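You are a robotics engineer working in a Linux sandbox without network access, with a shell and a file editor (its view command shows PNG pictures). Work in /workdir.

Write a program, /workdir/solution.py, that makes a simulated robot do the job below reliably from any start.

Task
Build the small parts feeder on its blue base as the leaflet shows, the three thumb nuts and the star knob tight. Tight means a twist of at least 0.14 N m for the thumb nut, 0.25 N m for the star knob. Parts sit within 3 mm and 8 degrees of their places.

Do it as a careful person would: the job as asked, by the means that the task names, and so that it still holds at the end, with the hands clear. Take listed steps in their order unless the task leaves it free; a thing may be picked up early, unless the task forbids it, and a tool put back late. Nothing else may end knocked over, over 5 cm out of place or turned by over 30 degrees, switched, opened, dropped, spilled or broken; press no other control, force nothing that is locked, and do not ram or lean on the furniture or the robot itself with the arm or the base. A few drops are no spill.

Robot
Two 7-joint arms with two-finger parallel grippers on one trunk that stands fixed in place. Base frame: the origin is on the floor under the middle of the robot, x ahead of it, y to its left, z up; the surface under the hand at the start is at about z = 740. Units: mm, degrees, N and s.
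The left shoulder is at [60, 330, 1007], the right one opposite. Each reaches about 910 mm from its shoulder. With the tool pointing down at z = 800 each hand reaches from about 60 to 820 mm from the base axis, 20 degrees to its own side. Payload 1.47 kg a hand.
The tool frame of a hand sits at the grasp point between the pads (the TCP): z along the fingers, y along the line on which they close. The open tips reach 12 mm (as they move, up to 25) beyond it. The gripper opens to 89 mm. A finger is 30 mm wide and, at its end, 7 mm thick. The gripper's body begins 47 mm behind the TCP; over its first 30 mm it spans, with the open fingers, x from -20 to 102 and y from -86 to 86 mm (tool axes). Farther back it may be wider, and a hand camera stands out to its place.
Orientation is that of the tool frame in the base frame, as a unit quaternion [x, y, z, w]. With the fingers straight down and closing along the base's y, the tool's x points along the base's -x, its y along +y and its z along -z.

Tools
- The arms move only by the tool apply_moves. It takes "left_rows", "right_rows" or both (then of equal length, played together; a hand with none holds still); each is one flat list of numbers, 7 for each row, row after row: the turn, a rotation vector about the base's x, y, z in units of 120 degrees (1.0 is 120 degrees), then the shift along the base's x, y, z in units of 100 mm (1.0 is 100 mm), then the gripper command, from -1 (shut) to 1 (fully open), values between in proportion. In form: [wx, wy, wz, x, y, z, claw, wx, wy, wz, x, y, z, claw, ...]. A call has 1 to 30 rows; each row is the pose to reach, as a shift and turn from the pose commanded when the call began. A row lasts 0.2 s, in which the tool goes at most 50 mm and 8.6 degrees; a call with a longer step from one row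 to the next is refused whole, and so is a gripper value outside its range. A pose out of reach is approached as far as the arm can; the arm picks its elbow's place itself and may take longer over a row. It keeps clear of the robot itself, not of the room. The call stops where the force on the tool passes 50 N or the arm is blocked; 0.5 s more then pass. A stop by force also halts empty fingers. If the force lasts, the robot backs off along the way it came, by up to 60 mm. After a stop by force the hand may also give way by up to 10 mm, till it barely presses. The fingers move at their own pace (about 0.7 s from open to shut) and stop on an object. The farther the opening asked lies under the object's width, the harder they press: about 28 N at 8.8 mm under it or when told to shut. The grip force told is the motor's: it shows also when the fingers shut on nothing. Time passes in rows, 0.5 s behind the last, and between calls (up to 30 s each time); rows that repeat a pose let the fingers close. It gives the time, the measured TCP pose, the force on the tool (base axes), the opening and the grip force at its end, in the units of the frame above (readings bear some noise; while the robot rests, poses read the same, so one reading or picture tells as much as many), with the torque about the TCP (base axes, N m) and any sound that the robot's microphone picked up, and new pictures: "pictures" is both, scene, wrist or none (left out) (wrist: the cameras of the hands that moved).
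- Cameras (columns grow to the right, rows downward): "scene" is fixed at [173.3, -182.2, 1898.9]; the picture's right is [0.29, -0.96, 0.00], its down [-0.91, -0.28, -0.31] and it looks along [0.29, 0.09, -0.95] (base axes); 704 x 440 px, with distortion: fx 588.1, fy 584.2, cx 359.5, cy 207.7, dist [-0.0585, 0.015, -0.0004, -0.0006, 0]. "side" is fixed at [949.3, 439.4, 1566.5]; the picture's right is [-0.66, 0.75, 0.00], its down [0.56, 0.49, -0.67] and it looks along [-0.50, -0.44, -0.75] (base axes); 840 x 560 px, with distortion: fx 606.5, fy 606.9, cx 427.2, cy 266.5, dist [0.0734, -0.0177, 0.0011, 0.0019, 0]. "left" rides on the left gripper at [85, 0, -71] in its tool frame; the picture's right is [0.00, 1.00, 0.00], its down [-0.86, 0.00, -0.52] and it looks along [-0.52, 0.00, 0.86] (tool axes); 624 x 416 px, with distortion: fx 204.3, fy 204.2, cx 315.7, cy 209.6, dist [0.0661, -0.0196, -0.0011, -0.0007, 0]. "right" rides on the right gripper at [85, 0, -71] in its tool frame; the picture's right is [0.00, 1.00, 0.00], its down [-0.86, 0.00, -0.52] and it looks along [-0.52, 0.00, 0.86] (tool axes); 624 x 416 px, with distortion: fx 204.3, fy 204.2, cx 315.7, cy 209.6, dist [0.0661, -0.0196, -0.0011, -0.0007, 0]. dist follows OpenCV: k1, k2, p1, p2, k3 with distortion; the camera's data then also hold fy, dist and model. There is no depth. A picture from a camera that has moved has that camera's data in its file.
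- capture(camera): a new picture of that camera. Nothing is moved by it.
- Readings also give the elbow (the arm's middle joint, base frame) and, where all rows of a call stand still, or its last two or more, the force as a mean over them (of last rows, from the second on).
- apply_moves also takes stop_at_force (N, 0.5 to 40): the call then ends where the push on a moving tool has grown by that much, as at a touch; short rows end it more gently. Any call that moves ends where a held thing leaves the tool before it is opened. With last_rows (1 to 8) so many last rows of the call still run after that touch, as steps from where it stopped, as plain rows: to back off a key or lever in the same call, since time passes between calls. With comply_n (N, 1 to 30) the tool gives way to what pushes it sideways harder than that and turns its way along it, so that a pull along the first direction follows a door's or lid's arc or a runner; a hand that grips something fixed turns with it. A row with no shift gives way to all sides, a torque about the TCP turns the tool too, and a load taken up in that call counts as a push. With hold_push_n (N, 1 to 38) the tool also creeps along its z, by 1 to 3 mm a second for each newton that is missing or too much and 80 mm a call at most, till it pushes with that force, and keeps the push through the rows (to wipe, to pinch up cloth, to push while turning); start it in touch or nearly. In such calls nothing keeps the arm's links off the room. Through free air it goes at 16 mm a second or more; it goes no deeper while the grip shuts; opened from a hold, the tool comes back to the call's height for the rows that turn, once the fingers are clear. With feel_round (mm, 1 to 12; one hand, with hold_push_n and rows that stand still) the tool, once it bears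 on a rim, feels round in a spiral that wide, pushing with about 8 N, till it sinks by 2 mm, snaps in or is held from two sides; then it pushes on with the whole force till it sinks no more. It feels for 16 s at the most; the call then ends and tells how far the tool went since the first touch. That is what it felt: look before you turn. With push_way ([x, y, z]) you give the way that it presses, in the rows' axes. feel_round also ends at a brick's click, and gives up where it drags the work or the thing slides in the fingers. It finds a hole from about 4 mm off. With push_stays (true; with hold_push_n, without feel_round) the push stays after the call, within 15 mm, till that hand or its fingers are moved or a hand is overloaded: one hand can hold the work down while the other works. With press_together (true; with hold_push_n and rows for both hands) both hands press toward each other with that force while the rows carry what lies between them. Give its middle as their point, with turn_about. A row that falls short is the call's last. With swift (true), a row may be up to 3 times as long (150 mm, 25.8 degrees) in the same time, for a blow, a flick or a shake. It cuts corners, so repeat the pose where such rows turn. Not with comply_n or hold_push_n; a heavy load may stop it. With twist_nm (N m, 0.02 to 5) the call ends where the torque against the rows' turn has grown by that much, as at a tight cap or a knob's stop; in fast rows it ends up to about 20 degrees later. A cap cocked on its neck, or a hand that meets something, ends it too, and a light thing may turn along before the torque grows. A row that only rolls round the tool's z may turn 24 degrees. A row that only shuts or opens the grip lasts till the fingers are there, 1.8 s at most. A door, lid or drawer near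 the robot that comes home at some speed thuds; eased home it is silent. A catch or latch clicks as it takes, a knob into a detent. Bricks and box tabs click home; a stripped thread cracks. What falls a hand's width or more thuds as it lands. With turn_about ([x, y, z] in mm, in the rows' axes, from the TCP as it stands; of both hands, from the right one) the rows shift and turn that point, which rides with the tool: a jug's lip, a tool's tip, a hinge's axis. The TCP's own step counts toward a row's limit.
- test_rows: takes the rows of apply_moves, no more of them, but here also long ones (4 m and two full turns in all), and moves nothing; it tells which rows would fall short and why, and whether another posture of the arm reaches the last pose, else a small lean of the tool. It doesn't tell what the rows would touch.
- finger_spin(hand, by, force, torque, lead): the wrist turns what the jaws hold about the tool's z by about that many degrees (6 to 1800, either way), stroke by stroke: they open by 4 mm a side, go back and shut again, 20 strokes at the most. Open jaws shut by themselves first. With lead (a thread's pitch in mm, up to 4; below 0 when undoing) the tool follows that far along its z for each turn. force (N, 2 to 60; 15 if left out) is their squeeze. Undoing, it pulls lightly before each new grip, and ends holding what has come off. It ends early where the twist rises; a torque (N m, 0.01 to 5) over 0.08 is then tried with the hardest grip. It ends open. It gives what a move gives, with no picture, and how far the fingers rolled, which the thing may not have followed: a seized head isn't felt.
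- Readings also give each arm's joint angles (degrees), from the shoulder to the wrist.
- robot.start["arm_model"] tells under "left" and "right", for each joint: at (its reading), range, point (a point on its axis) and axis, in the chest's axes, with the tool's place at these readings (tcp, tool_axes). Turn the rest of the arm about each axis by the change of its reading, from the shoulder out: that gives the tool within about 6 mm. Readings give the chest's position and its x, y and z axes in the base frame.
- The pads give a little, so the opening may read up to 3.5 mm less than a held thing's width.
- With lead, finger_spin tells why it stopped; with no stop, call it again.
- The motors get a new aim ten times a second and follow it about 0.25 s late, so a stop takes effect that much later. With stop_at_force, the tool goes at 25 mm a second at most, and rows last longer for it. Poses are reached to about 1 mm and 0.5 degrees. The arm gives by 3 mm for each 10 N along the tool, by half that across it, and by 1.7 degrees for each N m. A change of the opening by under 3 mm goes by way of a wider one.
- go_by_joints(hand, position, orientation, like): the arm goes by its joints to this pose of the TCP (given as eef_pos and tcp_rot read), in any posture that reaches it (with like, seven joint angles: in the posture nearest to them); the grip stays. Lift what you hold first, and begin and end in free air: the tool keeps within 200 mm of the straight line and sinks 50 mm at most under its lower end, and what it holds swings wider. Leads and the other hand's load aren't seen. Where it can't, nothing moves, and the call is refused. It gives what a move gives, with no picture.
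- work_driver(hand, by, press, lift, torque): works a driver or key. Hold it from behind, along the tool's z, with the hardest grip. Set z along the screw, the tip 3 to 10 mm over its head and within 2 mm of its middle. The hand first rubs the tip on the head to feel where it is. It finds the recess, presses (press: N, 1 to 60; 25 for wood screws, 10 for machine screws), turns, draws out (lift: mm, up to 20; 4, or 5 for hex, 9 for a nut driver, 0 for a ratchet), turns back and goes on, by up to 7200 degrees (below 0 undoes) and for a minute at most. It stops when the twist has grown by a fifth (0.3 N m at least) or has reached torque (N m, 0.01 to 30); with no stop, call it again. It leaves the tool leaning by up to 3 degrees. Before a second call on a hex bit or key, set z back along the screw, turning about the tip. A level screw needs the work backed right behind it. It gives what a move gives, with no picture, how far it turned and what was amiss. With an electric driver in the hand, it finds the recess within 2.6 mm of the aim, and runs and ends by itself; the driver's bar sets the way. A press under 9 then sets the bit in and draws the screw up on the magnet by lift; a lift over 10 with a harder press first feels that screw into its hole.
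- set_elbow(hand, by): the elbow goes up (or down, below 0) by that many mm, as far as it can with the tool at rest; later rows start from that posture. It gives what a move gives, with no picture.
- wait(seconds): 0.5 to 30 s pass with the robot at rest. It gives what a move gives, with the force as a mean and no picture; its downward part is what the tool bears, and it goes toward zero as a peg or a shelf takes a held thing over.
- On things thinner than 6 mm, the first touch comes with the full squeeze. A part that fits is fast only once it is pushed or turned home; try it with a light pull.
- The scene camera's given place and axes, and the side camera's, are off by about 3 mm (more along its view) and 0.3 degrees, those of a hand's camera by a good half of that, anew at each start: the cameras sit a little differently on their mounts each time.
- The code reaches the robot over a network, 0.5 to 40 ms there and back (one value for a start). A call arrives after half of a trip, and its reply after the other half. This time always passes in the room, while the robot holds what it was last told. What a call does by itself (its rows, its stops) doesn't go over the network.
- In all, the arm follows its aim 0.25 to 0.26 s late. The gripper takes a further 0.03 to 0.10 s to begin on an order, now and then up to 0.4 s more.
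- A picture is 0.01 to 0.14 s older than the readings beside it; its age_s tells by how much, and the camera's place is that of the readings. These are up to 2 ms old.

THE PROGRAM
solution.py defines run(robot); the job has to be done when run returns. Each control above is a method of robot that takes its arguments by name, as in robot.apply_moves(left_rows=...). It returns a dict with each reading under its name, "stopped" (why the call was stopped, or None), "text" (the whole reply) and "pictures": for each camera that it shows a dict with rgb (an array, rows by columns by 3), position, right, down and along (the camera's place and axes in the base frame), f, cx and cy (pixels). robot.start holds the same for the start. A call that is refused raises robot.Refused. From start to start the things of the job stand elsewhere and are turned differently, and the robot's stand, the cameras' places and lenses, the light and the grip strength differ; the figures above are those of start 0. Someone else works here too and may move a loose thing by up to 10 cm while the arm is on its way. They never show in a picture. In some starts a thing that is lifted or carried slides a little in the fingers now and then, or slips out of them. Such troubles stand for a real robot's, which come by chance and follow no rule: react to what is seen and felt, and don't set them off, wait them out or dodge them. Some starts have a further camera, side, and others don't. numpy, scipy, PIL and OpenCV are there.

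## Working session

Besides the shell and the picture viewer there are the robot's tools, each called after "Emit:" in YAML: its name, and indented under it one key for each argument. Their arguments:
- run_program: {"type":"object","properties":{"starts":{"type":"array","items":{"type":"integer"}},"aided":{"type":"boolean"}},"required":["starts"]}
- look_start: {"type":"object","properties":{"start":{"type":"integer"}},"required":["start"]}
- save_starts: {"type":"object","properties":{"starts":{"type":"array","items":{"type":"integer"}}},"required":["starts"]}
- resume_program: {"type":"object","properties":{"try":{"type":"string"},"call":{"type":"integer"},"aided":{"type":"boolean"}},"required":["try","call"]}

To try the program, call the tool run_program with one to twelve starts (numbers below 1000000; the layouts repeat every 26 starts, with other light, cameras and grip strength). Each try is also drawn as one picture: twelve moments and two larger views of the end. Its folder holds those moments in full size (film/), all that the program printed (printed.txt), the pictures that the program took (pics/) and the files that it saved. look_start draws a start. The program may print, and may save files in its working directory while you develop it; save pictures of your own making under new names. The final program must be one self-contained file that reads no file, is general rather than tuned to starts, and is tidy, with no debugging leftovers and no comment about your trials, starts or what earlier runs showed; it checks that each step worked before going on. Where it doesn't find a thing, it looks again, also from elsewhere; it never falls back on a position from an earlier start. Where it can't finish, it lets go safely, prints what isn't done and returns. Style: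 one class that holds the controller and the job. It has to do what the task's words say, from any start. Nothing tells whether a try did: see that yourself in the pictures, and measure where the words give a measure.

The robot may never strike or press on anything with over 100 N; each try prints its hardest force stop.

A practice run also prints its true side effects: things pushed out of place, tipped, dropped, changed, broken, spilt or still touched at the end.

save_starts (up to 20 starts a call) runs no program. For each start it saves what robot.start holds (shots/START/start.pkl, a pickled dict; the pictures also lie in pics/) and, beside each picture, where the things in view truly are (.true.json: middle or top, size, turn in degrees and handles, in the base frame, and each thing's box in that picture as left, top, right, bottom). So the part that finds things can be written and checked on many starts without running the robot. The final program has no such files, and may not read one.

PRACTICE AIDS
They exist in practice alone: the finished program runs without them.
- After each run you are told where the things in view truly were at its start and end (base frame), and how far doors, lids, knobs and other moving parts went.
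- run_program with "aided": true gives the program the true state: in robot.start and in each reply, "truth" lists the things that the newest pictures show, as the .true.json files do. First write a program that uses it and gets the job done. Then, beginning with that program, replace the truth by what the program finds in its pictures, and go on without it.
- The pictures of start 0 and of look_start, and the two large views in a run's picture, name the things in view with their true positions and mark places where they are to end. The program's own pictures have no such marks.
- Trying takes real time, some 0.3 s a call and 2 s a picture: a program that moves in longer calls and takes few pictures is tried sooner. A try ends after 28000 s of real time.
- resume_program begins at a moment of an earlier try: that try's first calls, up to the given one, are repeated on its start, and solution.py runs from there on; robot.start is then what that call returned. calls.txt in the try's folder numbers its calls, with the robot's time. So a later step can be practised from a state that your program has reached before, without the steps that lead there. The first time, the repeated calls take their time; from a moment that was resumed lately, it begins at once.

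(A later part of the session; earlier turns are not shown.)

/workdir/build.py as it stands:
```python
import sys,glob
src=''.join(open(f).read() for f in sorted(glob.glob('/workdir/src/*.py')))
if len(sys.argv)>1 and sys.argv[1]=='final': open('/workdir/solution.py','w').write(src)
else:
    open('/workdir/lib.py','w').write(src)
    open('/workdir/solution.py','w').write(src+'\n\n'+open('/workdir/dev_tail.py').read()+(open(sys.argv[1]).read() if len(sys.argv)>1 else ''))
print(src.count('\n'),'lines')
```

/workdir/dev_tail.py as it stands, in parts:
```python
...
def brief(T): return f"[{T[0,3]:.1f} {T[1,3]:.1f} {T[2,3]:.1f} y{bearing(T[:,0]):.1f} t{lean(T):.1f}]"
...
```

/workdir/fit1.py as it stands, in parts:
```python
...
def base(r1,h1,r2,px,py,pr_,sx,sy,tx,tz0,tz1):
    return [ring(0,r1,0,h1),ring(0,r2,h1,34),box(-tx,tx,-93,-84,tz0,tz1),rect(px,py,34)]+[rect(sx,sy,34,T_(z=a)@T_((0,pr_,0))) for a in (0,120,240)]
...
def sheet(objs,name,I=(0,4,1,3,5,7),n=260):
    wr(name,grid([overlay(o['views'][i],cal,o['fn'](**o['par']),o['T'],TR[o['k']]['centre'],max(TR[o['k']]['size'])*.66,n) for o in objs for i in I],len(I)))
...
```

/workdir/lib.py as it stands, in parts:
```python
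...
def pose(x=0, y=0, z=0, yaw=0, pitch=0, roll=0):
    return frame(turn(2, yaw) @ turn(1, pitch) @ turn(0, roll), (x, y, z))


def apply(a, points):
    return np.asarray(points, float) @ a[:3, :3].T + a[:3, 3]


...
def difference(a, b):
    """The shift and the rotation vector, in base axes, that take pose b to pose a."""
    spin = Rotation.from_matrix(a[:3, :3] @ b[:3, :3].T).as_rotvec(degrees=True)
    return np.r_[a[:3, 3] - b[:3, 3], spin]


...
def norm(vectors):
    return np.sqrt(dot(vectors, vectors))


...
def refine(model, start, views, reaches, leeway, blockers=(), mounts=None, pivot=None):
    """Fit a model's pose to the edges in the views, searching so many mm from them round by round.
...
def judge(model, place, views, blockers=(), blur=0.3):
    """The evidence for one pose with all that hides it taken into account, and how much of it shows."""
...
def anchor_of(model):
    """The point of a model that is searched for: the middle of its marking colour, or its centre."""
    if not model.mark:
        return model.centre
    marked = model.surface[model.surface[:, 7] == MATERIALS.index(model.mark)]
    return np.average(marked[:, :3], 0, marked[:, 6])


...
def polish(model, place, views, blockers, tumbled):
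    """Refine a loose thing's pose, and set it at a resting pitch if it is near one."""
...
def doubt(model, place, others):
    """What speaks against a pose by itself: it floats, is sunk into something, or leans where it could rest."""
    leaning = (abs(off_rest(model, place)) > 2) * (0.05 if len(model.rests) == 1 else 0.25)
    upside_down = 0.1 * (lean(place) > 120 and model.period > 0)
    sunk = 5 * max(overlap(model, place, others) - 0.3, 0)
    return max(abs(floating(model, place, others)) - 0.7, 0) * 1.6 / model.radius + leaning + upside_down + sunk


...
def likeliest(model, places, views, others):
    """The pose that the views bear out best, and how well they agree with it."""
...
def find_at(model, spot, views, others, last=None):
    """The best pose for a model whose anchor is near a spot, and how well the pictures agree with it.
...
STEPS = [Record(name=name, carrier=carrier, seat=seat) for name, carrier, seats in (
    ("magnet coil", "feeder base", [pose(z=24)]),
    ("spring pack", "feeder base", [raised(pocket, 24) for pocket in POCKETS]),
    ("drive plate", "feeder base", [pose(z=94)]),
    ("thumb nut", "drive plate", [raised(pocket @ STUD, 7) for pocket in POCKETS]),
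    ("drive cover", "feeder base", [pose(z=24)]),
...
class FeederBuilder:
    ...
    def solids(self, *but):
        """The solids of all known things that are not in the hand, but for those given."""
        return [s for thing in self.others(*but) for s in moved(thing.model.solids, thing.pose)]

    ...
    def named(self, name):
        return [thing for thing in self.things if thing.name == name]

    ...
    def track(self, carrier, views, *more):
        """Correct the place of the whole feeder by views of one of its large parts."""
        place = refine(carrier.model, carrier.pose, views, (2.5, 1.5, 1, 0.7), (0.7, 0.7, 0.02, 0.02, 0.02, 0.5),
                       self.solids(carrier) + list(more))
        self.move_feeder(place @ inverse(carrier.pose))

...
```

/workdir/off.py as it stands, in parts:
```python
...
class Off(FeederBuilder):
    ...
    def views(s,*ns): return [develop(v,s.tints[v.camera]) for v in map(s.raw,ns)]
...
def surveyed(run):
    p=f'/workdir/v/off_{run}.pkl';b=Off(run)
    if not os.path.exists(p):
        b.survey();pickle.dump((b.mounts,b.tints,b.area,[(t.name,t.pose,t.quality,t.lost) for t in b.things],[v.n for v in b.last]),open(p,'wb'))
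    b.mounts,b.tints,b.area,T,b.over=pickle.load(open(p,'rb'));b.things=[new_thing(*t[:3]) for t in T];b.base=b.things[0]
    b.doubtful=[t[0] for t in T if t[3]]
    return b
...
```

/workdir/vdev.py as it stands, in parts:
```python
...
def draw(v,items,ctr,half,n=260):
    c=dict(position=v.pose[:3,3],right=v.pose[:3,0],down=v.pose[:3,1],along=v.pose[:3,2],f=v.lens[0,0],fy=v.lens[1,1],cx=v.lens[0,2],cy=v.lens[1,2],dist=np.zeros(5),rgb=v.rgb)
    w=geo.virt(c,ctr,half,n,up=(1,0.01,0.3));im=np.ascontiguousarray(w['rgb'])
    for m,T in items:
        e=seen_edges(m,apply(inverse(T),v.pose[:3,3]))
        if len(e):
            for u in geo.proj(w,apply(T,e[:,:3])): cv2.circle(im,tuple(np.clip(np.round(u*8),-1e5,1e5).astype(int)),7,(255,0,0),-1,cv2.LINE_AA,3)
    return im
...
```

```bash
cd /workdir; cat src/p_work.py
```

```text
    # ------------------------------------------------------------ handling

    def reach(self, thing, hand, tool, opening):
        """Bring a hand to a pose at a thing, if a last look shows the thing in its place. True if it got there."""
        self.use(hand)
        ready = tool @ pose(z=-BACK_OFF)
        if not self.travel(self.hover_over(ready)):
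            return False
        quality, shown = self.match(thing, [self.snap()])
        if shown > 0.3 and quality < 0.15:
            return False
        for other in self.things:
            other.checked = False
        self.claw[hand] = opening
        if self.glide(ready, 5, stop_at_force=8):
            self.settle(ready, 1.2)
            if self.shift(tool[:3, 2] * BACK_OFF, 5, stop_at_force=8):
                self.settle(tool, 0.8)
            if norm(self.tool()[:3, 3] - tool[:3, 3]) < 2.5:
                return True
        self.withdraw(opening)
        return False

    def pick(self, thing, move):
        """Take a thing and lift it clear. True if it is in the hand."""
        grip = move.grip
        if not self.reach(thing, move.hand, move.take.tool, move.take.opening):
            return False
        slide = apply(inverse(self.tool()) @ thing.pose, grip.point) - apply(inverse(grip.pose), grip.point)
        self.set_claw(0)
        if not self.holding(grip):
            self.withdraw(move.take.opening)
            return False
        self.held, thing.grip = thing, grip
        thing.grasp = thing.taken = shifted(inverse(grip.pose), slide * (1, 0, 1))
        self.shift((0, 0, 12), 4, stop_at_force=25)
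        self.rise()
        return True

    def drag(self, thing):
        """Press the shut fingertips on a thing that cannot be gripped, and draw it toward open space."""
        if stroke := self.plan_drag(thing):
            if self.reach(thing, stroke.hand, stroke.tool, 0):
                self.stay(5, **pressing(4))
                self.shift(stroke.way, 3, **pressing(4))
                self.shift((0, 0, 5))
                thing.pose = shifted(thing.pose, stroke.way)
                self.withdraw(0)
            self.failed(stroke.tool)
        thing.lost = True

    def withdraw(self, opening):
        """Open the hand and draw it back into free air."""
        if self.held:
            self.held.pose, self.held = self.tool() @ self.held.grasp, None
        self.set_claw(opening)
        self.shift(-self.tool()[:3, 2] * BACK_OFF, 8)
        self.rise()

    def carry_over(self, goal, height):
        """Bring the held thing to a height above a pose. True if there was a way."""
        if not self.travel(self.hover_over(raised(goal @ inverse(self.held.grasp), height - 15))):
            return False
        self.sight()
        self.glide(raised(goal @ inverse(self.held.grasp), height), 5, stop_at_force=4)
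        return True

    def sight(self):
        """Correct the held thing's pose in the hand by a new view; it may have slid down or tipped. Gives the view."""
        thing, view, tool = self.held, self.snap(), self.tool()
        model, fingers, by_rim = thing.model, view.covers[:8], thing.grip.width < 5
        start, pivot = tool @ thing.taken, frame(thing.grip.pose[:3, :3], thing.grip.point)
        down = unit(tool[:3, 1] * tool[2, 1] - (0, 0, 1))
        tilts = range(-12, 13, 3)
        trials = np.array([shifted(start, slide * down) @ pivot @ pose(pitch=pitch, roll=roll) @ inverse(pivot)
                           for slide in np.arange(-3, 20, 1.5)
                           for pitch in tilts for roll in (tilts if by_rim else [0])])

        def fit(seed, across, along):
            leeway = (across, 0.3, along, 3 if by_rim else 0.3, 1, 0.3)
            return refine(model, seed, [view], (4, 3, 2, 1.5, 1, 0.7), leeway, fingers, pivot=pivot)

        seeds = [start, *distinct(model, trials, rate(model, trials, [view], 1), 5, 3)]
        places = [fit(seed, 1.5, 0.3) for seed in seeds]
        slid = fit(start, 0.3, 3)
        if (start @ pivot - slid @ pivot)[2, 3] > 1.5:
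            places[0] = slid
        totals, shown = np.transpose([judge(model, place, [view], fingers) for place in places])
        best = totals.argmax() if totals.max() > max(1.4 * totals[0] + 0.22 * shown[0], 0.6 * shown[0]) else 0
        thing.grasp = inverse(tool) @ places[best]
        if best:
            thing.taken = thing.grasp
        return view

    def lower(self, goal, beyond):
        """Lower the held thing until it touches, a little beyond a goal at the most, whether it has slid or not."""
        end = min((goal @ tool)[2, 3] for tool in (inverse(self.held.grasp), self.held.grip.pose)) - beyond
        self.shift((0, 0, end - self.aim[self.hand][2, 3]), 2, stop_at_force=3)

    def set_down(self, goal, opening):
        """Put the held thing on the table or a holder. True if there was a way."""
        if not self.carry_over(goal, 8):
            return False
        self.swing_to(raised(goal @ inverse(self.held.grasp), 8), self.joints())
        self.lower(goal, 0.5)
        self.withdraw(opening)
        return True

    def rub(self, radius):
        """Slide the held part about under a light push, out along a spiral and back, so that it drops into its seat."""
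        share = np.arange(1, 31) / 30
        size, angle = radius * np.minimum(1.3 * np.sin(np.pi * share), 1), 7 * np.pi * share
        start = self.aim[self.hand] @ self.held.grasp
        path = [start @ pose(r * np.cos(a), r * np.sin(a), yaw=r / 2 * np.sin(1.6 * a)) for r, a in zip(size, angle)]
        self.send([place @ inverse(self.held.grasp) for place in path], **pressing(4))

    def insert(self, goal, carrier):
        """Bring the held part down into its seat. True if it went in."""
        thing, part = self.held, PARTS[self.held.name]
        home, seat, clear = carrier.pose, inverse(carrier.pose) @ goal, part.entry + 3
        if not self.carry_over(goal, clear + 2):
            return False

        def gap():
            return (self.tool() @ thing.grasp)[2, 3] - goal[2, 3] - part.short

        for radius in (1.3, 1.8, 2.3, 3, 1.8, 4):
            views, load = [self.sight()], moved(thing.model.solids, self.tool() @ thing.grasp)
            if norm(difference(thing.grasp @ thing.grip.pose, np.eye(4))[3:]) > 5:
                return False
            self.move_feeder(home @ inverse(carrier.pose))
            self.track(carrier, views, *load)
            if self.gone(carrier, views, *load):
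                self.base.lost = True
                return False
            self.swing_to(raised(carrier.pose @ seat @ inverse(thing.grasp), clear), self.joints())
            self.lower(raised(goal, 0 if part.thread else part.short), 1.5)
            for _ in range(3):
                before = gap()
                if before > 1.5:
                    self.rub(radius)
                if gap() > before - 1:
                    break
            if gap() < np.clip((part.entry - part.short) / 2, 1.5, 5):
                break
            self.shift((0, 0, clear + 3 - gap() - part.short), 4)
        else:
            return False
        if part.push:
            self.stay(4, **pressing(part.push))
            self.shift((0, 0, 0.3 * part.push))
        return True

    def tighten(self, goal, tight, squeeze, opening):
        """Start the held nut or knob on its thread and run it down stroke by stroke. Once it is snug, slow
        strokes with the hardest grip draw it tight; while the fingers slip, less margin is asked of each.
        True if it came to a stop."""
        thing, hand = self.held, self.hand
        start, yaw = self.tool() @ thing.grasp, bearing(self.tool()[:3, 1]) - 90
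        tool = pose(*(start + goal)[:2, 3] / 2, (goal @ thing.grip.pose)[2, 3], yaw=yaw) @ DOWN
        low, high = free_roll(hand, self.joints(), tool, opening, self.cloud())

        def stroke(closed, end, step, limit):
            self.claw[hand] = opening
            self.roll_to(tool @ pose(yaw=low), 23)
            self.claw[hand] = closed
            turned = self.roll_to(raised(tool, -0.6) @ pose(yaw=end), step, twist_nm=limit)
            tool[:2, 3] += np.clip(np.multiply(self.reading[f"{hand}_wrist_force"][:2], 0.06), -0.5, 0.5)
            return not turned and self.holding(thing.grip)

        rolls = [*range(0, low, -8), *range(low, high + 1, 8)]
        self.send([start @ pose(yaw=-roll) @ inverse(thing.grasp) for roll in rolls], **pressing(4))
        thing.pose, self.held, rounds = goal, None, 0
        self.set_claw(opening)
        self.swing_to(tool @ pose(yaw=rolls[-1]), self.joints())
        for _ in range(6000 // (high - low + 20)):
            if stroke(thing.grip.width - squeeze, high, 23, 0.1):
                rounds += 1
                for margin in (1.4, 1.3, 1.2, 1.12, 1.05):
                    if stroke(0, min(high, low + 70), 4, margin * tight):
                        self.glide(self.aim[hand] @ pose(yaw=REBOUND))
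                        print(f"The {thing.name} is tight at {margin * tight:.3f} N m.")
                        return True
            if not self.holding(thing.grip):
                break
            if rounds == 3:
                print(f"The fingers slip on the {thing.name}; a twist of {tight} N m is not confirmed.")
                return True
        return False

    def seated(self, thing, step):
        """Whether a thing's pose is that of a step's seat; if so it is noted as built in."""
        carrier = self.named(step.carrier)[0]
        seat = carrier.pose @ step.seat
        off = difference(thing.pose, nearest_alike(thing.model, seat, thing.pose))
        square = norm(off[3:5]) < 1 + 60 / thing.model.radius and (abs(off[5]) < 6 or PARTS[thing.name].thread)
        if square and norm(off[:2]) < 2.2 and abs(off[2]) < 2 and (carrier.step or carrier is self.base):
            thing.pose, thing.step = shifted(seat @ pose(yaw=off[5]), (*off[:2], 0)), step
        return thing.step is not None

    def verify(self, steps, things):
        """Look whether parts sit in the seats of their steps."""
        carrier = self.named(steps[0].carrier)[0]
        views = self.look_at(things[0], 2) if len(things) == 1 else self.look_at(carrier, 3)
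        self.track(carrier, views)
        for step, thing in zip(steps, things):
            others, thing.step = self.solids(thing), None
            seeds = [thing.pose @ pose(yaw=yaw) for yaw in (0, 15, 30, 45) if yaw == 0 or thing.name == "star knob"]
            places = [polish(thing.model, seed, views, others, tumbled) for seed in seeds for tumbled in (False, True)]
            thing.pose, thing.quality = likeliest(thing.model, places, views, others)
            if thing.quality < 0.5 * PARTS[thing.name].sure or not self.seated(thing, step):
                self.locate(thing)
                self.seated(thing, step)

    def recheck(self):
        """Look again at the parts that are built in but neither clamped nor hidden by a later one."""
        if any(thing.model.radius > 60 and self.on_feeder(thing) for thing in self.loose()):
            return
        exposed, self.shaken = [], False
        for thing in (thing for step in STEPS for thing in self.things if thing.step is step):
            exposed = [] if PARTS[thing.name].thread else [thing] if thing.model.radius > 60 else exposed + [thing]
        if exposed:
            self.verify([thing.step for thing in exposed], exposed)

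    # ------------------------------------------------------------ the job

    def loose(self):
        return [thing for thing in self.things[1:] if thing.name in PARTS and thing.step is None]

    def on_feeder(self, thing):
        return norm(apply(inverse(self.base.pose), apply(thing.pose, thing.model.cloud))[:, :2]).min() < 84

    def choose(self, step):
        """The thing to handle next for a step, the part itself or what is in its way; its seat, if it
        is to go there; and the move for it, or None if nothing can be gripped."""
        seat = self.named(step.carrier)[0].pose @ step.seat
        parts = sorted((thing for thing in self.loose() if thing.name == step.name),
                       key=lambda thing: (not self.on_feeder(thing), lean(thing.pose) > 9,
                                          norm(thing.pose[:3, 3] - seat[:3, 3])))
        intruders = [thing for thing in self.loose()
                     if self.on_feeder(thing) and (thing is not parts[0] or thing.name == "drive plate")]
        options = [(thing, None) for thing in intruders] + [(thing, seat) for thing in parts]
        for thing, goal in options:
            if move := self.plan(thing, goal):
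                return thing, goal, move
        for thing, goal in options:
            for other in sorted(self.loose(), key=lambda other: norm(other.pose[:3, 3] - thing.pose[:3, 3]))[1:4]:
                if move := self.plan(thing, goal, other) and self.plan(other, None):
                    return other, None, move
        return *min(options, key=lambda option: option[0].checked), None

    def plan(self, thing, goal, *but):
        """A move that takes a thing to its seat if there is one; else to a better place on the table, or None."""
        fit = None if goal is None else self.plan_fit(thing, goal, *but)
        return fit if fit and fit.take.failed < 2 else self.plan_rest(thing, *but) or fit

    def lost(self):
        return [thing for thing in [self.base] + self.loose() if thing.lost]

    def advance(self, step):
        """Make one move toward a step of the leaflet."""
        while self.lost():
            self.use(self.nearest_hand(self.lost()[0].pose))
            self.locate(self.lost()[0])
        if self.shaken or step.name == "drive plate":
            self.recheck()
        fallen = (thing for thing in self.loose() if thing.name == step.name and not PARTS[step.name].thread)
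        if step is not self.open_steps()[0] or any(self.seated(thing, step) for thing in fallen):
            return
        thing, goal, hoped = self.choose(step)
        self.use(hoped.hand if hoped else self.nearest_hand(thing.pose))
        self.locate(thing)
        if self.lost():
            return
        if move := self.plan(thing, goal):
            self.carry_out(step, thing, move)
        elif not hoped:
            self.drag(thing)

    def carry_out(self, step, thing, move):
        """Build a thing in and check it, or put it down elsewhere, as a move says; if that fails, put it back."""
        origin, thread = thing.pose, PARTS[thing.name].thread
        if not self.pick(thing, move):
            self.failed(move.take.tool)
        elif move.fits and self.insert(move.goal, self.named(step.carrier)[0]):
            tight = thread and self.tighten(move.goal, **thread)
            self.withdraw(move.leave.opening)
            thing.pose = move.goal
            self.verify([step], [thing])
            if thing.step is None:
                print(f"The {thing.name} does not sit in its place.")
                self.shaken = True
            if thread and norm(thing.pose[:2, 3] - move.goal[:2, 3]) < 4 and not (tight and thing.step):
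                thing.step = None
                raise RuntimeError(f"the {thing.name} does not run down tight on its thread")
        elif move.fits or not self.set_down(move.goal, move.leave.opening):
            self.failed(move.leave.tool)
            self.rise()
            if not self.set_down(origin, move.take.opening):
                raise RuntimeError(f"there is no free way for the {thing.name}")

    def failed(self, tool):
        """Note that the working hand did not get on at a pose; it may have touched the feeder."""
        self.failures.append((self.hand, tool))
        self.shaken |= norm(tool[:2, 3] - self.base.pose[:2, 3]) < 250

    def open_steps(self):
        return [step for step in STEPS if not any(thing.step is step for thing in self.things)]

    def build(self):
        """Work through the leaflet. Whatever ends the work early, nothing is left in the hand."""
        tries = []
        try:
            self.survey()
            while steps := self.open_steps():
                tries.append(steps[0])
                if sum(step is steps[0] for step in tries) > 30:
                    raise RuntimeError(f"the {steps[0].name} would not go in")
                try:
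                    self.advance(steps[0])
                except InterruptedError as slip:
                    print(slip)
                    self.withdraw(self.opening() + 14)
                if not self.open_steps():
                    self.recheck()
        except Exception as trouble:
            print(f"Stopped: {trouble}. Not done: {', '.join(step.name for step in self.open_steps())}.")
            self.let_go()
        self.travel(PARK[self.hand])

    def let_go(self):
        """Lower what is in the hand until something bears it, and leave it there."""
        thing, self.held = self.held, None
        if thing:
            self.shift((0, 0, TABLE - lowest(thing.model, self.tool() @ thing.grasp)), 4, stop_at_force=4)
            self.withdraw(self.opening() + 14)


def run(robot):
    FeederBuilder(robot).build()
```

```bash
cd /workdir; grep -n "COLOURS" -A 22 src/a_geometry.py | head -60; grep -n "^SHAPES" -B3 -A 90 src/a_geometry.py; cat off.py; cat pm.py
```

```text
281:COLOURS = {
282-    "teal": (-0.55, -0.78, 0.29, 0.26, 0.16, 0.18, -0.02, -0.023, 0.025, 5),
283-    "yellow": (-0.17, 0.12, -0.75, 0.24, 0.04, 0.05, 0, -0.17, 0.15, 0.5),
284-    "black": (-1.25, -0.5, 0.16, 0.36, 0.12, 0.11, -0.01, -0.045, 0.04, 2),
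285-    "copper": (-0.88, 0.43, -0.56, 0.2, 0, 0.1, 0.05, -0.16, 0.07, 0.5),
286-    "steel": (-0.13, -0.2, 0.16, 0.34, 0.125, 0.065, -0.012, -0.032, 0.027, 4),
287-    "olive": (-0.4, -0.16, -0.34, 0.29, 0.1, 0.04, -0.01, -0.013, 0.06, 0.5),
288-    "brass": (-0.22, 0.09, -0.31, 0.25, 0.02, 0.055, 0.035, -0.06, 0.055, 0.5),
289-    "pale": (-0.12, -0.125, 0.105, 0.22, 0.06, 0.032, 0, -0.011, 0.016, 12),
290-    "white": (0.28, -0.04, 0.11, 0.15, 0.015, 0.018, 0, -0.005, 0.016, 1),
291-    "paper": (0.15, -0.045, 0.105, 0.2, 0.04, 0.02, 0, -0.005, 0.017, 3),
292-    "green": (-0.46, -1.0, -0.27, 0.26, 0.08, 0.28, 0.02, 0.07, 0.045, 0.5),
293-    "blue": (-0.6, -0.88, 0.53, 0.27, 0.05, 0.28, 0, -0.08, 0.045, 0.5),
294-    "table": (-0.06, -0.025, 0, 0.22, 0.06, 0.022, 0, -0.003, 0.016, 40),
295-}
296:MATERIALS = list(COLOURS)
297-DOWN = pose(pitch=180)
298-THIRDS = [pose(yaw=a) for a in (0, 120, 240)]
299-POCKETS = [third @ pose(y=54) for third in THIRDS]
300-STUD = pose(x=7.2)
301-LUGS = {name: pose(yaw=a) @ pose(x=95) for name, a in (("light gate", 305), ("air jet", 235), ("track wiper", 180))}
302-LEAVES = pose(x=-1.5, z=34.6, pitch=20.5)
303-OUTLET = pose(yaw=10.5)
304-SHAPES = {
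305-    "feeder base": shape(
306-        [ring(0, 86, (8, 22.9), "teal"), ring(0, 77.8, (22.9, 33.5), "teal"),
307-         box(19.6, (-92.7, -85), (8.5, 21.5), "yellow"), ring(0, 70, (0, 8), "black", drawn=False)],
308-        [rectangle(23.2, 19.3, 33.5)] + [rectangle(17.1, 12.1, 33.5, p) for p in POCKETS], step=5),
309-    "magnet coil": shape(
310-        [box(21.7, 17.7, (0, 12.3), "black"), box(17.2, 13.2, (12.3, 52), "copper"),
311-         box(19, 16, (52, 53.4), "black"), box(13, 10, (53.4, 65.7), "black")], step=3.5, period=180, mark="copper"),
312-    "spring pack": shape(
313-        [box(15.9, 10.9, (0, 16), "steel"), box(9.8, 10.9, (56.2, 70), "steel", STUD),
314-         ring(0, 2.9, (70, 88.8), "steel", STUD), box((2, 3.6), 10.1, 25, "olive", LEAVES),
315-         box((-3.6, -2), 10.1, 25, "olive", LEAVES)], step=3.5, mark="olive"),
316-    "drive plate": shape(
317-        [ring(0, 71.6, (0, 7), "steel"), ring(0, 21, (7, 34.1), "steel"),
318-         ring(0, 12, (34.1, 38.3), "steel", drawn=False), ring(0, 4.9, (38.3, 74.5), "steel")],
301-LUGS = {name: pose(yaw=a) @ pose(x=95) for name, a in (("light gate", 305), ("air jet", 235), ("track wiper", 180))}
302-LEAVES = pose(x=-1.5, z=34.6, pitch=20.5)
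303-OUTLET = pose(yaw=10.5)
304:SHAPES = {
305-    "feeder base": shape(
306-        [ring(0, 86, (8, 22.9), "teal"), ring(0, 77.8, (22.9, 33.5), "teal"),
307-         box(19.6, (-92.7, -85), (8.5, 21.5), "yellow"), ring(0, 70, (0, 8), "black", drawn=False)],
308-        [rectangle(23.2, 19.3, 33.5)] + [rectangle(17.1, 12.1, 33.5, p) for p in POCKETS], step=5),
309-    "magnet coil": shape(
310-        [box(21.7, 17.7, (0, 12.3), "black"), box(17.2, 13.2, (12.3, 52), "copper"),
311-         box(19, 16, (52, 53.4), "black"), box(13, 10, (53.4, 65.7), "black")], step=3.5, period=180, mark="copper"),
312-    "spring pack": shape(
313-        [box(15.9, 10.9, (0, 16), "steel"), box(9.8, 10.9, (56.2, 70), "steel", STUD),
314-         ring(0, 2.9, (70, 88.8), "steel", STUD), box((2, 3.6), 10.1, 25, "olive", LEAVES),
315-         box((-3.6, -2), 10.1, 25, "olive", LEAVES)], step=3.5, mark="olive"),
316-    "drive plate": shape(
317-        [ring(0, 71.6, (0, 7), "steel"), ring(0, 21, (7, 34.1), "steel"),
318-         ring(0, 12, (34.1, 38.3), "steel", drawn=False), ring(0, 4.9, (38.3, 74.5), "steel")],
319-        [polygon(14, 38.3, 6)] + [polygon(3.4, 7, place=p @ STUD) for p in POCKETS], step=5, period=120,
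320-        holes=[(raised(p @ STUD, 7), 3.4) for p in POCKETS]),
321-    "thumb nut": shape(
322-        [ring(3, 9.55, (3.9, 14.8), "brass"), ring(3, 5.6, (0, 3.9), "brass")], step=1.8, period=0, mark="brass",
323-        holes=[(pose(z=14.8), 3), (DOWN, 3)], rests=(0, 43, 90, 180)),
324-    "drive cover": shape([ring(79.2, 82, (0, 87.8), "pale")], step=6, period=0),
325-    "feeder bowl": shape(
326-        [ring(77.8, 81, (0, 44.1), "steel", drawn=False), ring(13.5, 77.8, (0, 4.2), "steel", drawn=False),
327-         box((79, 113), 8.3, (34.5, 43.5), "steel", OUTLET)]
328-        + [box((-15, 10), 9, (21, 23.7), "steel", lug) for lug in LUGS.values()]
329-        + [box(4, 4, (23.7, 36.2), "steel", lug) for lug in LUGS.values()]
330-        + [box(2.5, 2.5, (36.2, 40), "steel", lug, drawn=False) for lug in LUGS.values()]
331-        + [box((66, 78), 14, (0, 4 + a / 11.3), "steel", pose(yaw=a), drawn=False) for a in range(40, 380, 20)],
332-        [polygon(77.8, 44.1), polygon(81, 44.1), polygon(81, 0), polygon(14.4, 4.2, 6)]
333-        + [rectangle(2.5, 2.5, 40, lug) for lug in LUGS.values()], step=5),
334-    "centre cone": shape(
335-        [ring(0, 27.1, (0, 9.3), "white"), ring(5.3, 27.1, (9.3, 18), "white", top=14.6)],
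336-        step=3, period=0, mark="white",
337-        rests=(0, 90, 145, 180)),
338-    "clamp washer": shape([ring(5.7, 13.9, (0, 3), "steel")], step=2, period=0),
339-    "star knob": shape(
340-        [ring(0, 9.6, (0, 17.3), "black"), ring(0, 15.5, (17.3, 29.3), "black", drawn=False)]
341-        + [ring(0, 6.8, (17.3, 29.3), "black", pose(yaw=a) @ pose(x=14)) for a in range(0, 360, 60)],
342-        period=60, mark="black"),
343-    "track wiper": shape(
344-        [box(9, 9, (0, 34), "green"), box((9, 27), 7, (26.3, 29), "steel"),
345-         box((25.4, 27), 7, (10, 26.3), "steel")], [rectangle(5.2, 5.2, 0)], mark="green"),
346-    "air jet": shape(
347-        [box(9, 9, (0, 34), "blue"), ring(0, 1.5, (0, 14.5), "copper", pose(9, 0, 28.1, pitch=90)),
348-         ring(0, 1.5, (0, 8.5), "copper", pose(23, -0.4, 28.1, yaw=-75, pitch=137))],
349-        [rectangle(5.2, 5.2, 0)], mark="blue"),
350-    "light gate": shape(
351-        [box(9, 9, (0, 34), "yellow"), box((9, 34.2), 4.4, (26.2, 33), "yellow"),
352-         box((30.6, 34.2), 4.4, (15.3, 26.2), "yellow")], [rectangle(5.2, 5.2, 0)], mark="yellow"),
353-    "holders": shape(
354-        [box(40, (-40, 390), (0, 8), "pale"), box((74, 296.5), (-30, 45), (0, 8), "pale"),
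355-         ring(0, 8, (8, 16), "pale", drawn=False), ring(0, 4.5, (16, 20), "pale", drawn=False)]
356-        + [box(x, y, (8, 13.5), "pale", pose(y=middle), drawn=False) for middle in (228, 290.5, 353)
357-           for x, y in (((-16.5, -12.5), 21.5), ((12.5, 16.5), 21.5), (12.5, (-21.5, -17.5)), (12.5, (17.5, 21.5)))]
358-        + [ring(0, 2.4, (8, 13), "pale", pose(y=y), drawn=False) for y in (56, 108, 160)]
359-        + [box(3.6, 3.6, (8, 15), "pale", pose(x=x), drawn=False) for x in (114, 184, 254)],
360-        step=6, period=None),
361-    "leaflet": shape(
362-        [box((0, 2), 211, (0, 301), "paper", pose(z=6, pitch=30)), box((3, 170), 211, (0, 5), "paper", drawn=False)],
363-        step=12, period=None),
364-}
# offline builder fed by a final run's pics/
from lg import *
import glob,json
class Off(FeederBuilder):
    def __init__(s,run):
        s.files={int(f.split('/')[-1].split('_')[0]):f for f in glob.glob(f'/workdir/runs/{run}/pics/*.png') if '/000_' not in f}
        s.order=sorted(s.files);s.at=0
        cams={s.cam(n) for n in s.order}
        st={'pictures':{c:0 for c in ('scene','right','left','side') if c in cams}}
        for h in HANDS:
            st[h+'_eef_pos']=PARK[h][:3,3];st[h+'_tcp_rot']=Rotation.from_matrix(PARK[h][:3,:3]).as_quat();st[h+'_opening']=89;st[h+'_joint angles']=posture(h,PARK[h])
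        r=R();r.start=st;super().__init__(r);s.offset={}
        for h in HANDS:
            own=[n for n in s.order if s.cam(n)==h][:2]
            s.offset[h]=np.mean([facing_out(x,-SIDE[h]*y,945,t)[:3,3]-s.implied(n)[:3,3] for n,(x,y,t) in zip(own,[(340,400,0),(400,130,15)])],0)
    def cam(s,n): return s.files[n].split('_')[-1][:-4]
    def pic(s,n): return dict(json.load(open(s.files[n][:-3]+'json')),rgb=cv2.imread(s.files[n])[...,::-1].copy())
    def implied(s,n): return bare_view('x',s.pic(n)).given@inverse(HAND_CAMERA)
    def raw(s,n,opening=89):
        c=s.cam(n);s.reading=dict(s.robot.start)
        if c in HANDS:
            T=shifted(s.implied(n),s.offset[c]);s.reading[c+'_eef_pos']=T[:3,3];s.reading[c+'_tcp_rot']=Rotation.from_matrix(T[:3,:3]).as_quat();s.reading[c+'_opening']=opening
        s.robot.capture=lambda camera:dict(pictures={c:s.pic(n)})
        v=s.picture(c);v.raw=v.rgb;v.n=n;return v
    def views(s,*ns): return [develop(v,s.tints[v.camera]) for v in map(s.raw,ns)]
    def span(s,a,b): return s.views(*[n for n in s.order if a<=n<=b])
    def next(s): s.at+=1;return s.raw(s.order[s.at-1])
    def use(s,h): s.hand=h
    def visit(s,*a): return s.cam(s.order[s.at])==s.hand
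    def snap(s): v=s.next();return develop(v,s.tints[v.camera])
    def sweep(s,places):
        V=[s.next()]
        while V[-1].camera in HANDS or s.cam(s.order[s.at]) not in HANDS: V.append(s.next())
        s.last=V;s.hand=[v.camera for v in V if v.camera in HANDS][-1];return V
    def spot(s,name,*a,**k):
        r=super().spot(name,*a,**k)
        if not os.environ.get('QUIET'): print('spot',name,'; '.join(f'q{t.quality:.2f}{brief(t.pose)}' for t in r[:5]))
        return r
def surveyed(run):
    p=f'/workdir/v/off_{run}.pkl';b=Off(run)
    if not os.path.exists(p):
        b.survey();pickle.dump((b.mounts,b.tints,b.area,[(t.name,t.pose,t.quality,t.lost) for t in b.things],[v.n for v in b.last]),open(p,'wb'))
    b.mounts,b.tints,b.area,T,b.over=pickle.load(open(p,'rb'));b.things=[new_thing(*t[:3]) for t in T];b.base=b.things[0]
    b.doubtful=[t[0] for t in T if t[3]]
    return b
if __name__=='__main__':
    for run in sys.argv[1:]:
        b=surveyed(run);print(run,b.offset,b.tints,brief(b.base.pose),b.doubtful,{c:difference(m,np.eye(4)).round(2) for c,m in b.mounts.items()})
# pm.py RUN first last [cols] [scale]: montage of a run's pictures
import sys,glob,cv2,numpy as np
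fs=sorted(glob.glob('runs/'+sys.argv[1]+'/pics/*.png'),key=lambda s:int(s.split('/')[-1].split('_')[0]))
num=lambda f:int(f.split('/')[-1].split('_')[0])
if ',' in sys.argv[2]: fs=[f for f in fs if num(f) in eval(sys.argv[2])]
else: fs=[f for f in fs if int(sys.argv[2])<=num(f)<=int(sys.argv[3])]
cols=int(sys.argv[4]) if len(sys.argv)>4 else 4;k=float(sys.argv[5]) if len(sys.argv)>5 else 0.75
ims=[]
for f in fs:
    im=cv2.resize(cv2.imread(f),(int(624*k),int(416*k)),interpolation=cv2.INTER_AREA)
    if 'left' in f or 'right' in f: im=im[:int(350*k)]
    else: im=cv2.resize(im,(int(624*k),int(350*k)))
    im=np.ascontiguousarray(im);cv2.putText(im,f.split('/')[-1][:-4],(5,18),0,0.55,(0,0,255),2);ims.append(im)
while len(ims)%cols: ims.append(ims[0]*0)
cv2.imwrite('v/pm.png',np.vstack([np.hstack(ims[i:i+cols]) for i in range(0,len(ims),cols)]))
```

```bash
cd /workdir; python3 pm.py 023_start121 584,585,586,587,588,589,590,591,592,593,594,595,596,597,598,599,600,601,602,603,604,605,606,607 0 3 1; ls runs/023_start121/pics | grep png | awk -F_ '$1>480 && $1<660' | tr '\n' ' '; cat runs/023_start121/printed.txt; cat lg.py
```

```text
485_right.png 488_right.png 491_right.png 499_right.png 503_right.png 513_right.png 516_right.png 521_left.png 524_left.png 527_left.png 530_left.png 540_left.png 543_left.png 594_left.png 597_left.png 600_left.png 603_left.png 607_left.png 610_left.png 614_left.png 618_left.png 623_left.png 627_left.png 630_left.png 638_left.png 641_left.png 647_left.png 653_left.png 657_left.png The spring pack slipped out of the fingers.
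The spring pack slipped out of the fingers.
The thumb nut is tight at 0.182 N m.
The thumb nut does not sit in its place.
Stopped: the spring pack is not to be found. Not done: spring pack, drive plate, thumb nut, thumb nut, thumb nut, drive cover, feeder bowl, centre cone, clamp washer, star knob, light gate, air jet, track wiper.
from lib import *
import pickle,sys,os,time
np.set_printoptions(suppress=True,precision=2,linewidth=200)
def brief(T): return f"[{T[0,3]:.1f} {T[1,3]:.1f} {T[2,3]:.1f} y{bearing(T[:,0]):.1f} t{lean(T):.1f}]"
def load(d):
    L=[];f=open(f'/workdir/runs/{d}/log.pkl','rb')
    while True:
        try: L.append(pickle.load(f))
        except EOFError: return L
def rgb(e): return cv2.imdecode(e['pic']['png'],1)
class R:
    Refused=KeyError
def builder(e,mounts=None):
    st=e['state'];r=R();r.start=dict(st['reading'],pictures={c:0 for c in st['mounts']})
    b=FeederBuilder(r)
    for k,v in st.items():
        if k not in('things','held','reading'): setattr(b,k,v)
    if mounts: b.mounts=mounts
    b.things=[Record(**t,model=SHAPES[t['name']]) for t in st['things']]
    for t in b.things:
        if getattr(t,'step',None) is not None: t.step=STEPS[t.step]
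    b.base=b.things[0] if b.things else None;b.held=None if st['held'] is None else b.things[st['held']]
    return b
def view(e,mounts=None,tints=None):
    b=builder(e,mounts);cam=e['k']['camera']
    b.robot.capture=lambda camera:dict(pictures={camera:dict(e['pic'],rgb=rgb(e))})
    v=b.picture(cam);raw=v.rgb
    v=develop(v,(tints or b.tints)[cam]);v.raw=raw;return v
def caps(L,a=0,b=10**9): return [i for i,e in enumerate(L) if e['n']=='capture' and a<=i<b]
def draw(v,items,centre=None,half=70,size=400,blockers=()):
    H,W=v.free.shape
    if centre is None: x0,y0,k=0,0,size/H;out=cv2.resize(v.raw,None,fx=k,fy=k,interpolation=cv2.INTER_CUBIC)
    else:
        c,r,d=project(v,np.array([centre],float));h=half*v.focal/d[0];x0,y0,k=c[0]-h,r[0]-h,size/2/h
        out=cv2.warpAffine(v.raw,np.array([[k,0,-k*(x0-.5)-.5],[0,k,-k*(y0-.5)-.5]]),(size,size),flags=cv2.INTER_CUBIC)
    for (m,P),col in zip(items,[(255,0,0),(0,255,0),(255,0,255),(0,255,255),(255,255,0)]*9):
        E=seen_edges(m,apply(inverse(P),v.pose[:3,3]),blockers,P)
        c,r,_=project(v,apply(P,E[:,:3]))
        for x,y in zip(c,r): cv2.circle(out,(int(((x-x0+.5)*k-.5)*16),int(((y-y0+.5)*k-.5)*16)),14,col,-1,cv2.LINE_AA,4)
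    return out
def sheet(ims,name,cols=3,labels=None):
    ims=[i.copy() for i in ims]
    for i,l in zip(ims,labels or []): cv2.putText(i,str(l),(4,16),0,.55,(255,255,0),1,cv2.LINE_AA)
    h=max(i.shape[0] for i in ims);w=max(i.shape[1] for i in ims)
    ims=[np.pad(i,((0,h-i.shape[0]),(0,w-i.shape[1]),(0,0))) for i in ims]
    while len(ims)%cols: ims.append(ims[0]*0)
    cv2.imwrite(f'/workdir/v/{name}.png',np.vstack([np.hstack(ims[i:i+cols]) for i in range(0,len(ims),cols)])[...,::-1])
```

View /workdir/v/pm.png

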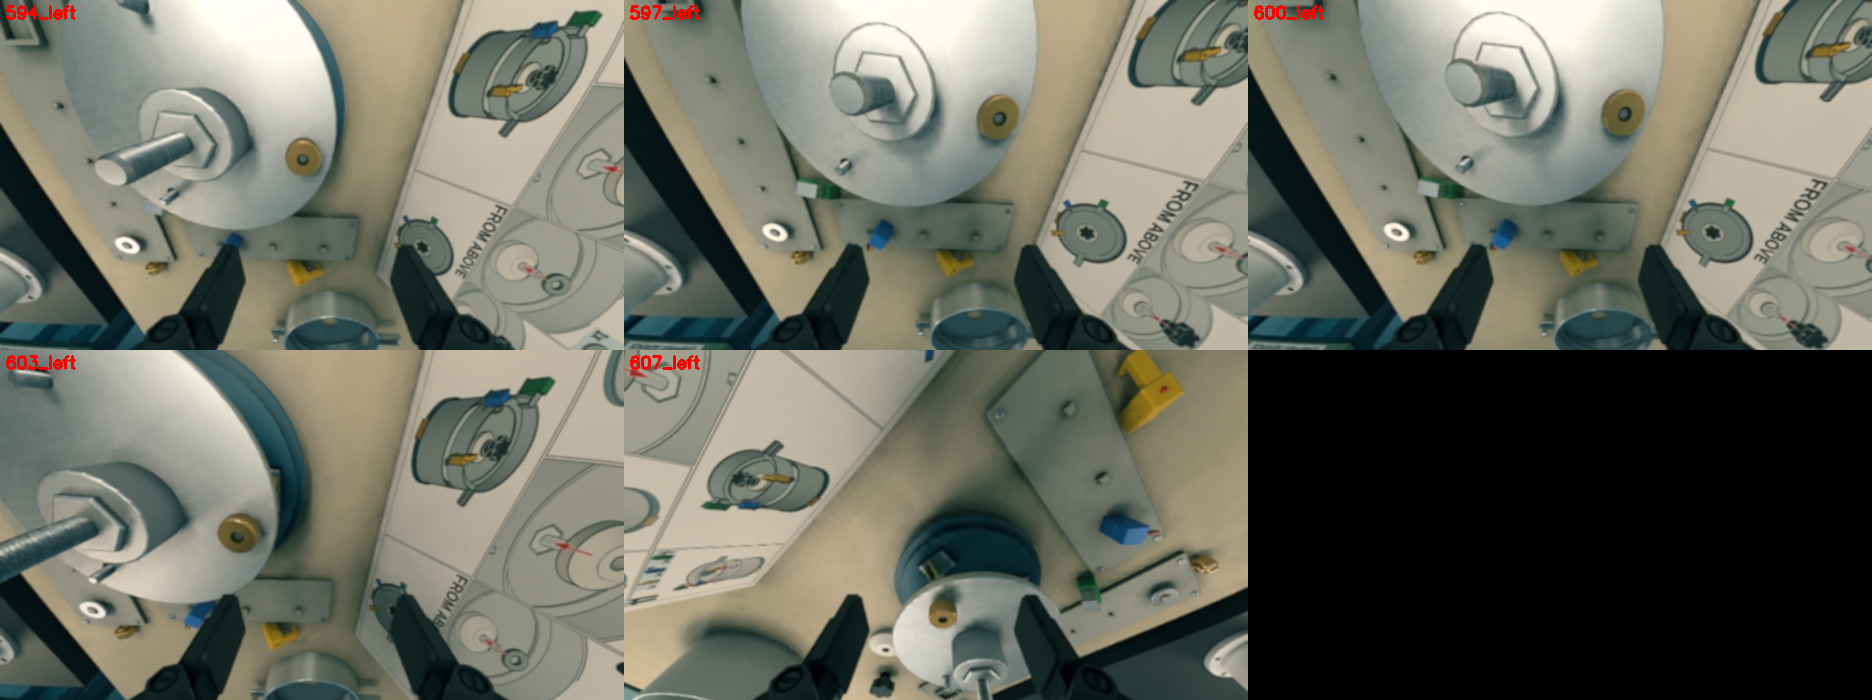

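```bash
cd /workdir; export OMP_NUM_THREADS=1 OPENBLAS_NUM_THREADS=1; cp -r src src_old9; python3 build.py; cat > a1.py <<'E'
from off import *
b=surveyed('023_start121')
print(brief(b.base.pose),{c:difference(m,np.eye(4)).round(2) for c,m in b.mounts.items()})
for st in STEPS[:5]:
    t=[t for t in b.named(st.name) if t.step is None][0]
    t.pose=b.named(st.carrier)[0].pose@st.seat;t.step=st
plate=b.named('drive plate')[0]
for ns in ((513,516),(540,),(543,)):
    V=b.views(*ns);b.track(plate,V);print(ns,brief(plate.pose))
step=min(STEPS[5:8],key=lambda s:norm((plate.pose@s.seat)[:2,3]-(522,-101)))
nut=b.named('thumb nut')[0];nut.pose=plate.pose@step.seat
print('seat',brief(nut.pose))
V=b.views(594,597);b.track(plate,V);print(brief(plate.pose));seat=plate.pose@step.seat;print('seat',brief(seat))
oth=b.solids(nut)
P=[polish(nut.model,nut.pose,V,oth,t) for t in (False,True)]
for p in P+[seat]: print(brief(p),judge(nut.model,p,V,oth),doubt(nut.model,p,oth),likeliest(nut.model,[p],V,oth)[1])
W=b.views(600,603,607)
p,q=find_at(nut.model,apply(P[0],anchor_of(nut.model)),W,oth,P[0]);print('inspect',brief(p),q)
fp=refine(plate.model,plate.pose,V+W,(3,2,1.5,1,.7),(3,3,3,2,2,2),b.solids(plate));print('free plate',brief(fp))
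sheet([draw(v,[(nut.model,seat),(nut.model,P[0]),(plate.model,plate.pose)],seat[:3,3],60,500) for v in V+W],'a1')
E
QUIET=1 python3 a1.py; sed -n 594,645p runs/023_start121/calls.txt | cut -c1-170
```

```text
2183 lines
[468.6 -91.3 740.0 y-92.2 t0.2] {'scene': array([ 0.36, -0.43, -4.6 ,  0.21,  0.1 ,  0.02]), 'right': array([ 0.73, -0.86, -0.58,  0.1 ,  0.08,  0.06]), 'left': array([-0.09,  0.61, -4.95,  0.  , -0.09, -0.11]), 'side': array([ 0.03, -0.36,  1.1 , -0.02,  0.03,  0.03])}
(513, 516) [468.8 -90.3 834.0 y-92.0 t0.2]
(540,) [467.7 -90.3 834.0 y-92.1 t0.2]
(543,) [466.5 -90.2 834.0 y-92.1 t0.2]
seat [520.2 -99.3 841.0 y-92.1 t0.2]
[467.8 -91.1 834.0 y-92.2 t0.2]
seat [521.5 -100.3 841.0 y-92.2 t0.2]
[522.3 -102.4 836.3 y-92.1 t0.0] [2.27 2.57] 0.5015166503291898 0.2183491000438138
[523.5 -104.4 837.2 y-92.5 t10.8] [2.66 2.41] 0.7185221338601641 0.18330363892401552
[521.5 -100.3 841.0 y-92.2 t0.2] [0.82 2.61] 0.0 0.22011193771213808
inspect [522.7 -103.2 857.8 y-122.9 t179.9] 1.2961437953848047
free plate [469.2 -92.3 833.1 y-94.1 t0.7]
594 832.5 s apply_moves
595 833.4 s apply_moves
596 834.1 s apply_moves
597 834.1 s capture
598 834.9 s go_by_joints
599 836.1 s apply_moves
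600 842.6 s apply_moves
601 843.5 s apply_moves
602 844.2 s apply_moves
603 844.2 s capture
604 845.2 s apply_moves
605 846.0 s go_by_joints
606 846.7 s apply_moves
607 846.7 s capture
608 848.7 s apply_moves
609 849.5 s go_by_joints
610 850.5 s apply_moves
611 851.4 s apply_moves
612 852.5 s apply_moves
613 853.4 s apply_moves
614 855.0 s go_by_joints
615 856.6 s go_by_joints
616 859.5 s go_by_joints
617 860.2 s apply_moves
618 860.2 s capture
619 861.4 s go_by_joints
620 863.1 s go_by_joints
621 863.9 s apply_moves
622 863.9 s capture
623 866.8 s go_by_joints
624 868.4 s go_by_joints
625 869.1 s apply_moves
626 869.1 s capture
627 871.8 s go_by_joints
628 872.5 s apply_moves
629 872.5 s capture
630 874.0 s go_by_joints
631 874.7 s apply_moves
632 874.7 s capture
633 875.6 s go_by_joints
634 876.3 s apply_moves
635 876.3 s capture
636 878.4 s go_by_joints
637 879.9 s apply_moves
638 879.9 s capture
639 882.2 s go_by_joints
640 882.9 s apply_moves
641 882.9 s capture
642 883.8 s go_by_joints
643 885.9 s go_by_joints
644 887.3 s apply_moves
645 887.3 s capture
```

View /workdir/v/a1.png

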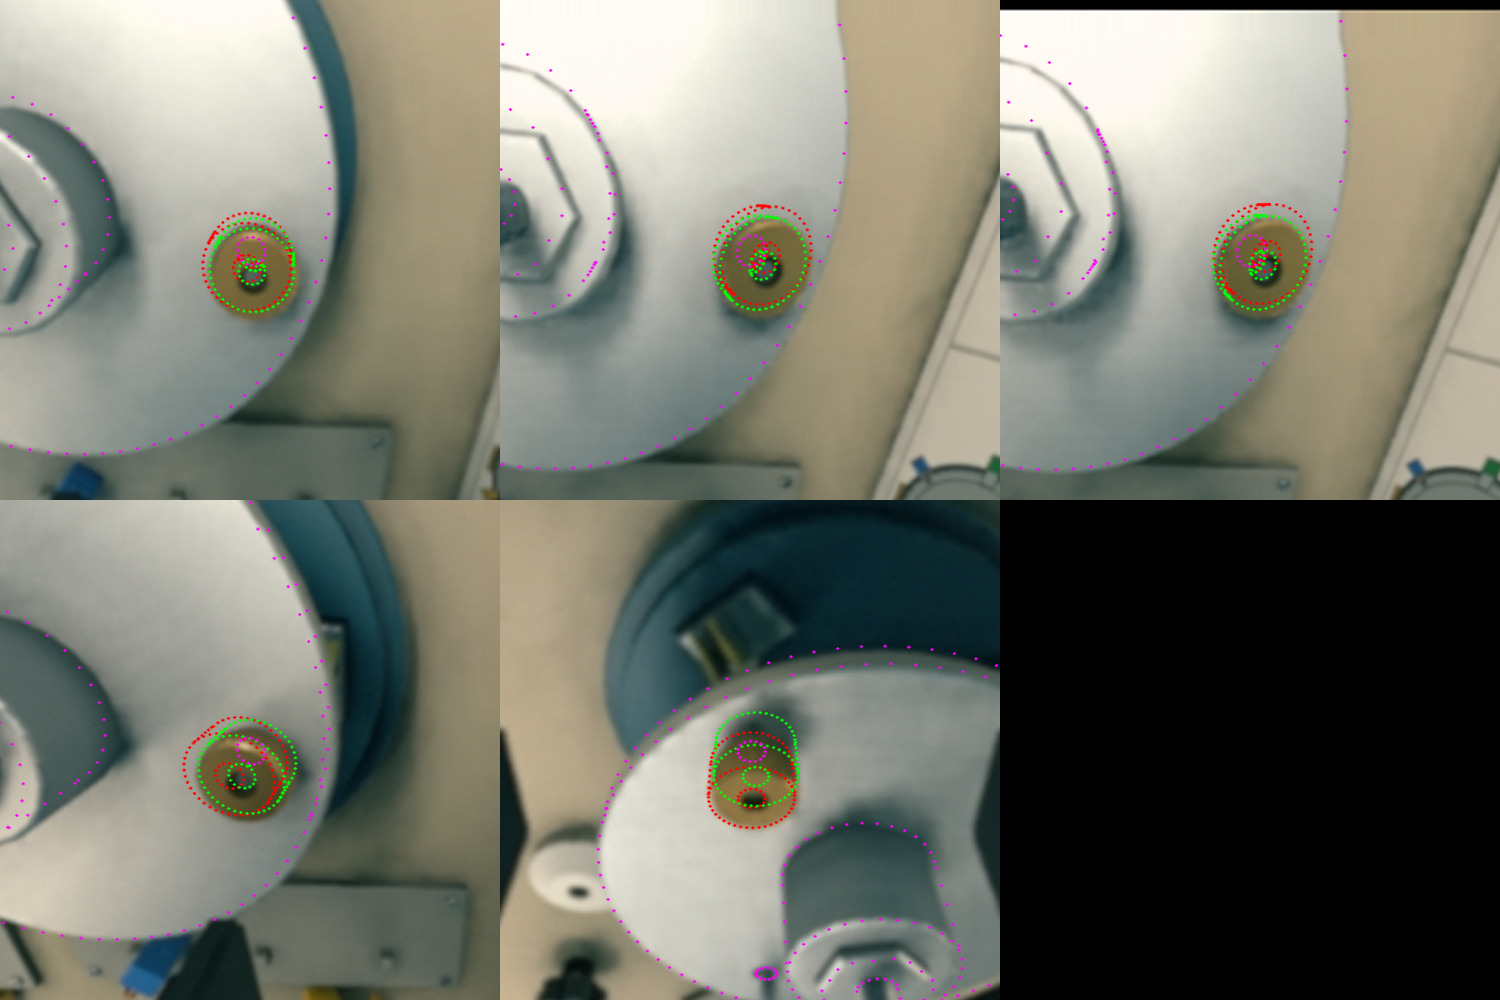

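```bash
cd /workdir; export OMP_NUM_THREADS=1 OPENBLAS_NUM_THREADS=1; cat > a2.py <<'E'
from off import *
b=surveyed('023_start121')
print(b.offset)
for st in STEPS[:5]:
    t=[t for t in b.named(st.name) if t.step is None][0]
    t.pose=b.named(st.carrier)[0].pose@st.seat;t.step=st
plate=b.named('drive plate')[0]
ims=[]
for ns in ((513,516),(540,543),(594,597,600,603,607),(638,641,647)):
    V=b.views(*ns)
    fp=refine(plate.model,plate.pose,V,(4,3,2,1.5,1,.7),(3,3,3,2,2,3),b.solids(plate));print(ns,'free plate',brief(fp),judge(plate.model,fp,V))
    fq=refine(plate.model,plate.pose,V,(4,3,2,1.5,1,.7),(3,3,.02,.02,.02,3),b.solids(plate));print(ns,'flat plate',brief(fq),judge(plate.model,fq,V))
    ims+=[draw(v,[(plate.model,fp),(b.base.model,b.base.pose)],plate.pose[:3,3],110,460) for v in V]
sheet(ims[:12],'a1',4)
E
QUIET=1 python3 a2.py; ls shots | tr '\n' ' '
```

```text
{'left': array([0.91, 0.25, 0.3 ]), 'right': array([-0.2 , -0.23,  0.93])}
(513, 516) free plate [468.8 -90.2 833.8 y-91.5 t0.2] [5.25 3.17]
(513, 516) flat plate [468.8 -90.2 834.0 y-91.5 t0.2] [5.15 3.17]
(540, 543) free plate [465.2 -89.3 831.6 y-92.1 t0.7] [3.07 2.85]
(540, 543) flat plate [466.3 -90.3 834.0 y-91.9 t0.2] [2.71 2.89]
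(594, 597, 600, 603, 607) free plate [469.5 -93.0 832.3 y-91.7 t0.5] [8.98 8.11]
(594, 597, 600, 603, 607) flat plate [469.5 -92.2 834.0 y-90.8 t0.2] [8.09 7.97]
(638, 641, 647) free plate [463.5 -91.2 832.0 y-91.8 t1.6] [-0.23  4.33]
(638, 641, 647) flat plate [465.0 -91.3 834.0 y-92.7 t0.2] [-0.67  4.34]
0 1 10 11 12 13 14 15 16 17 18 19 2 20 21 22 23 24 25 3 4 5 6 7 8 9 
```

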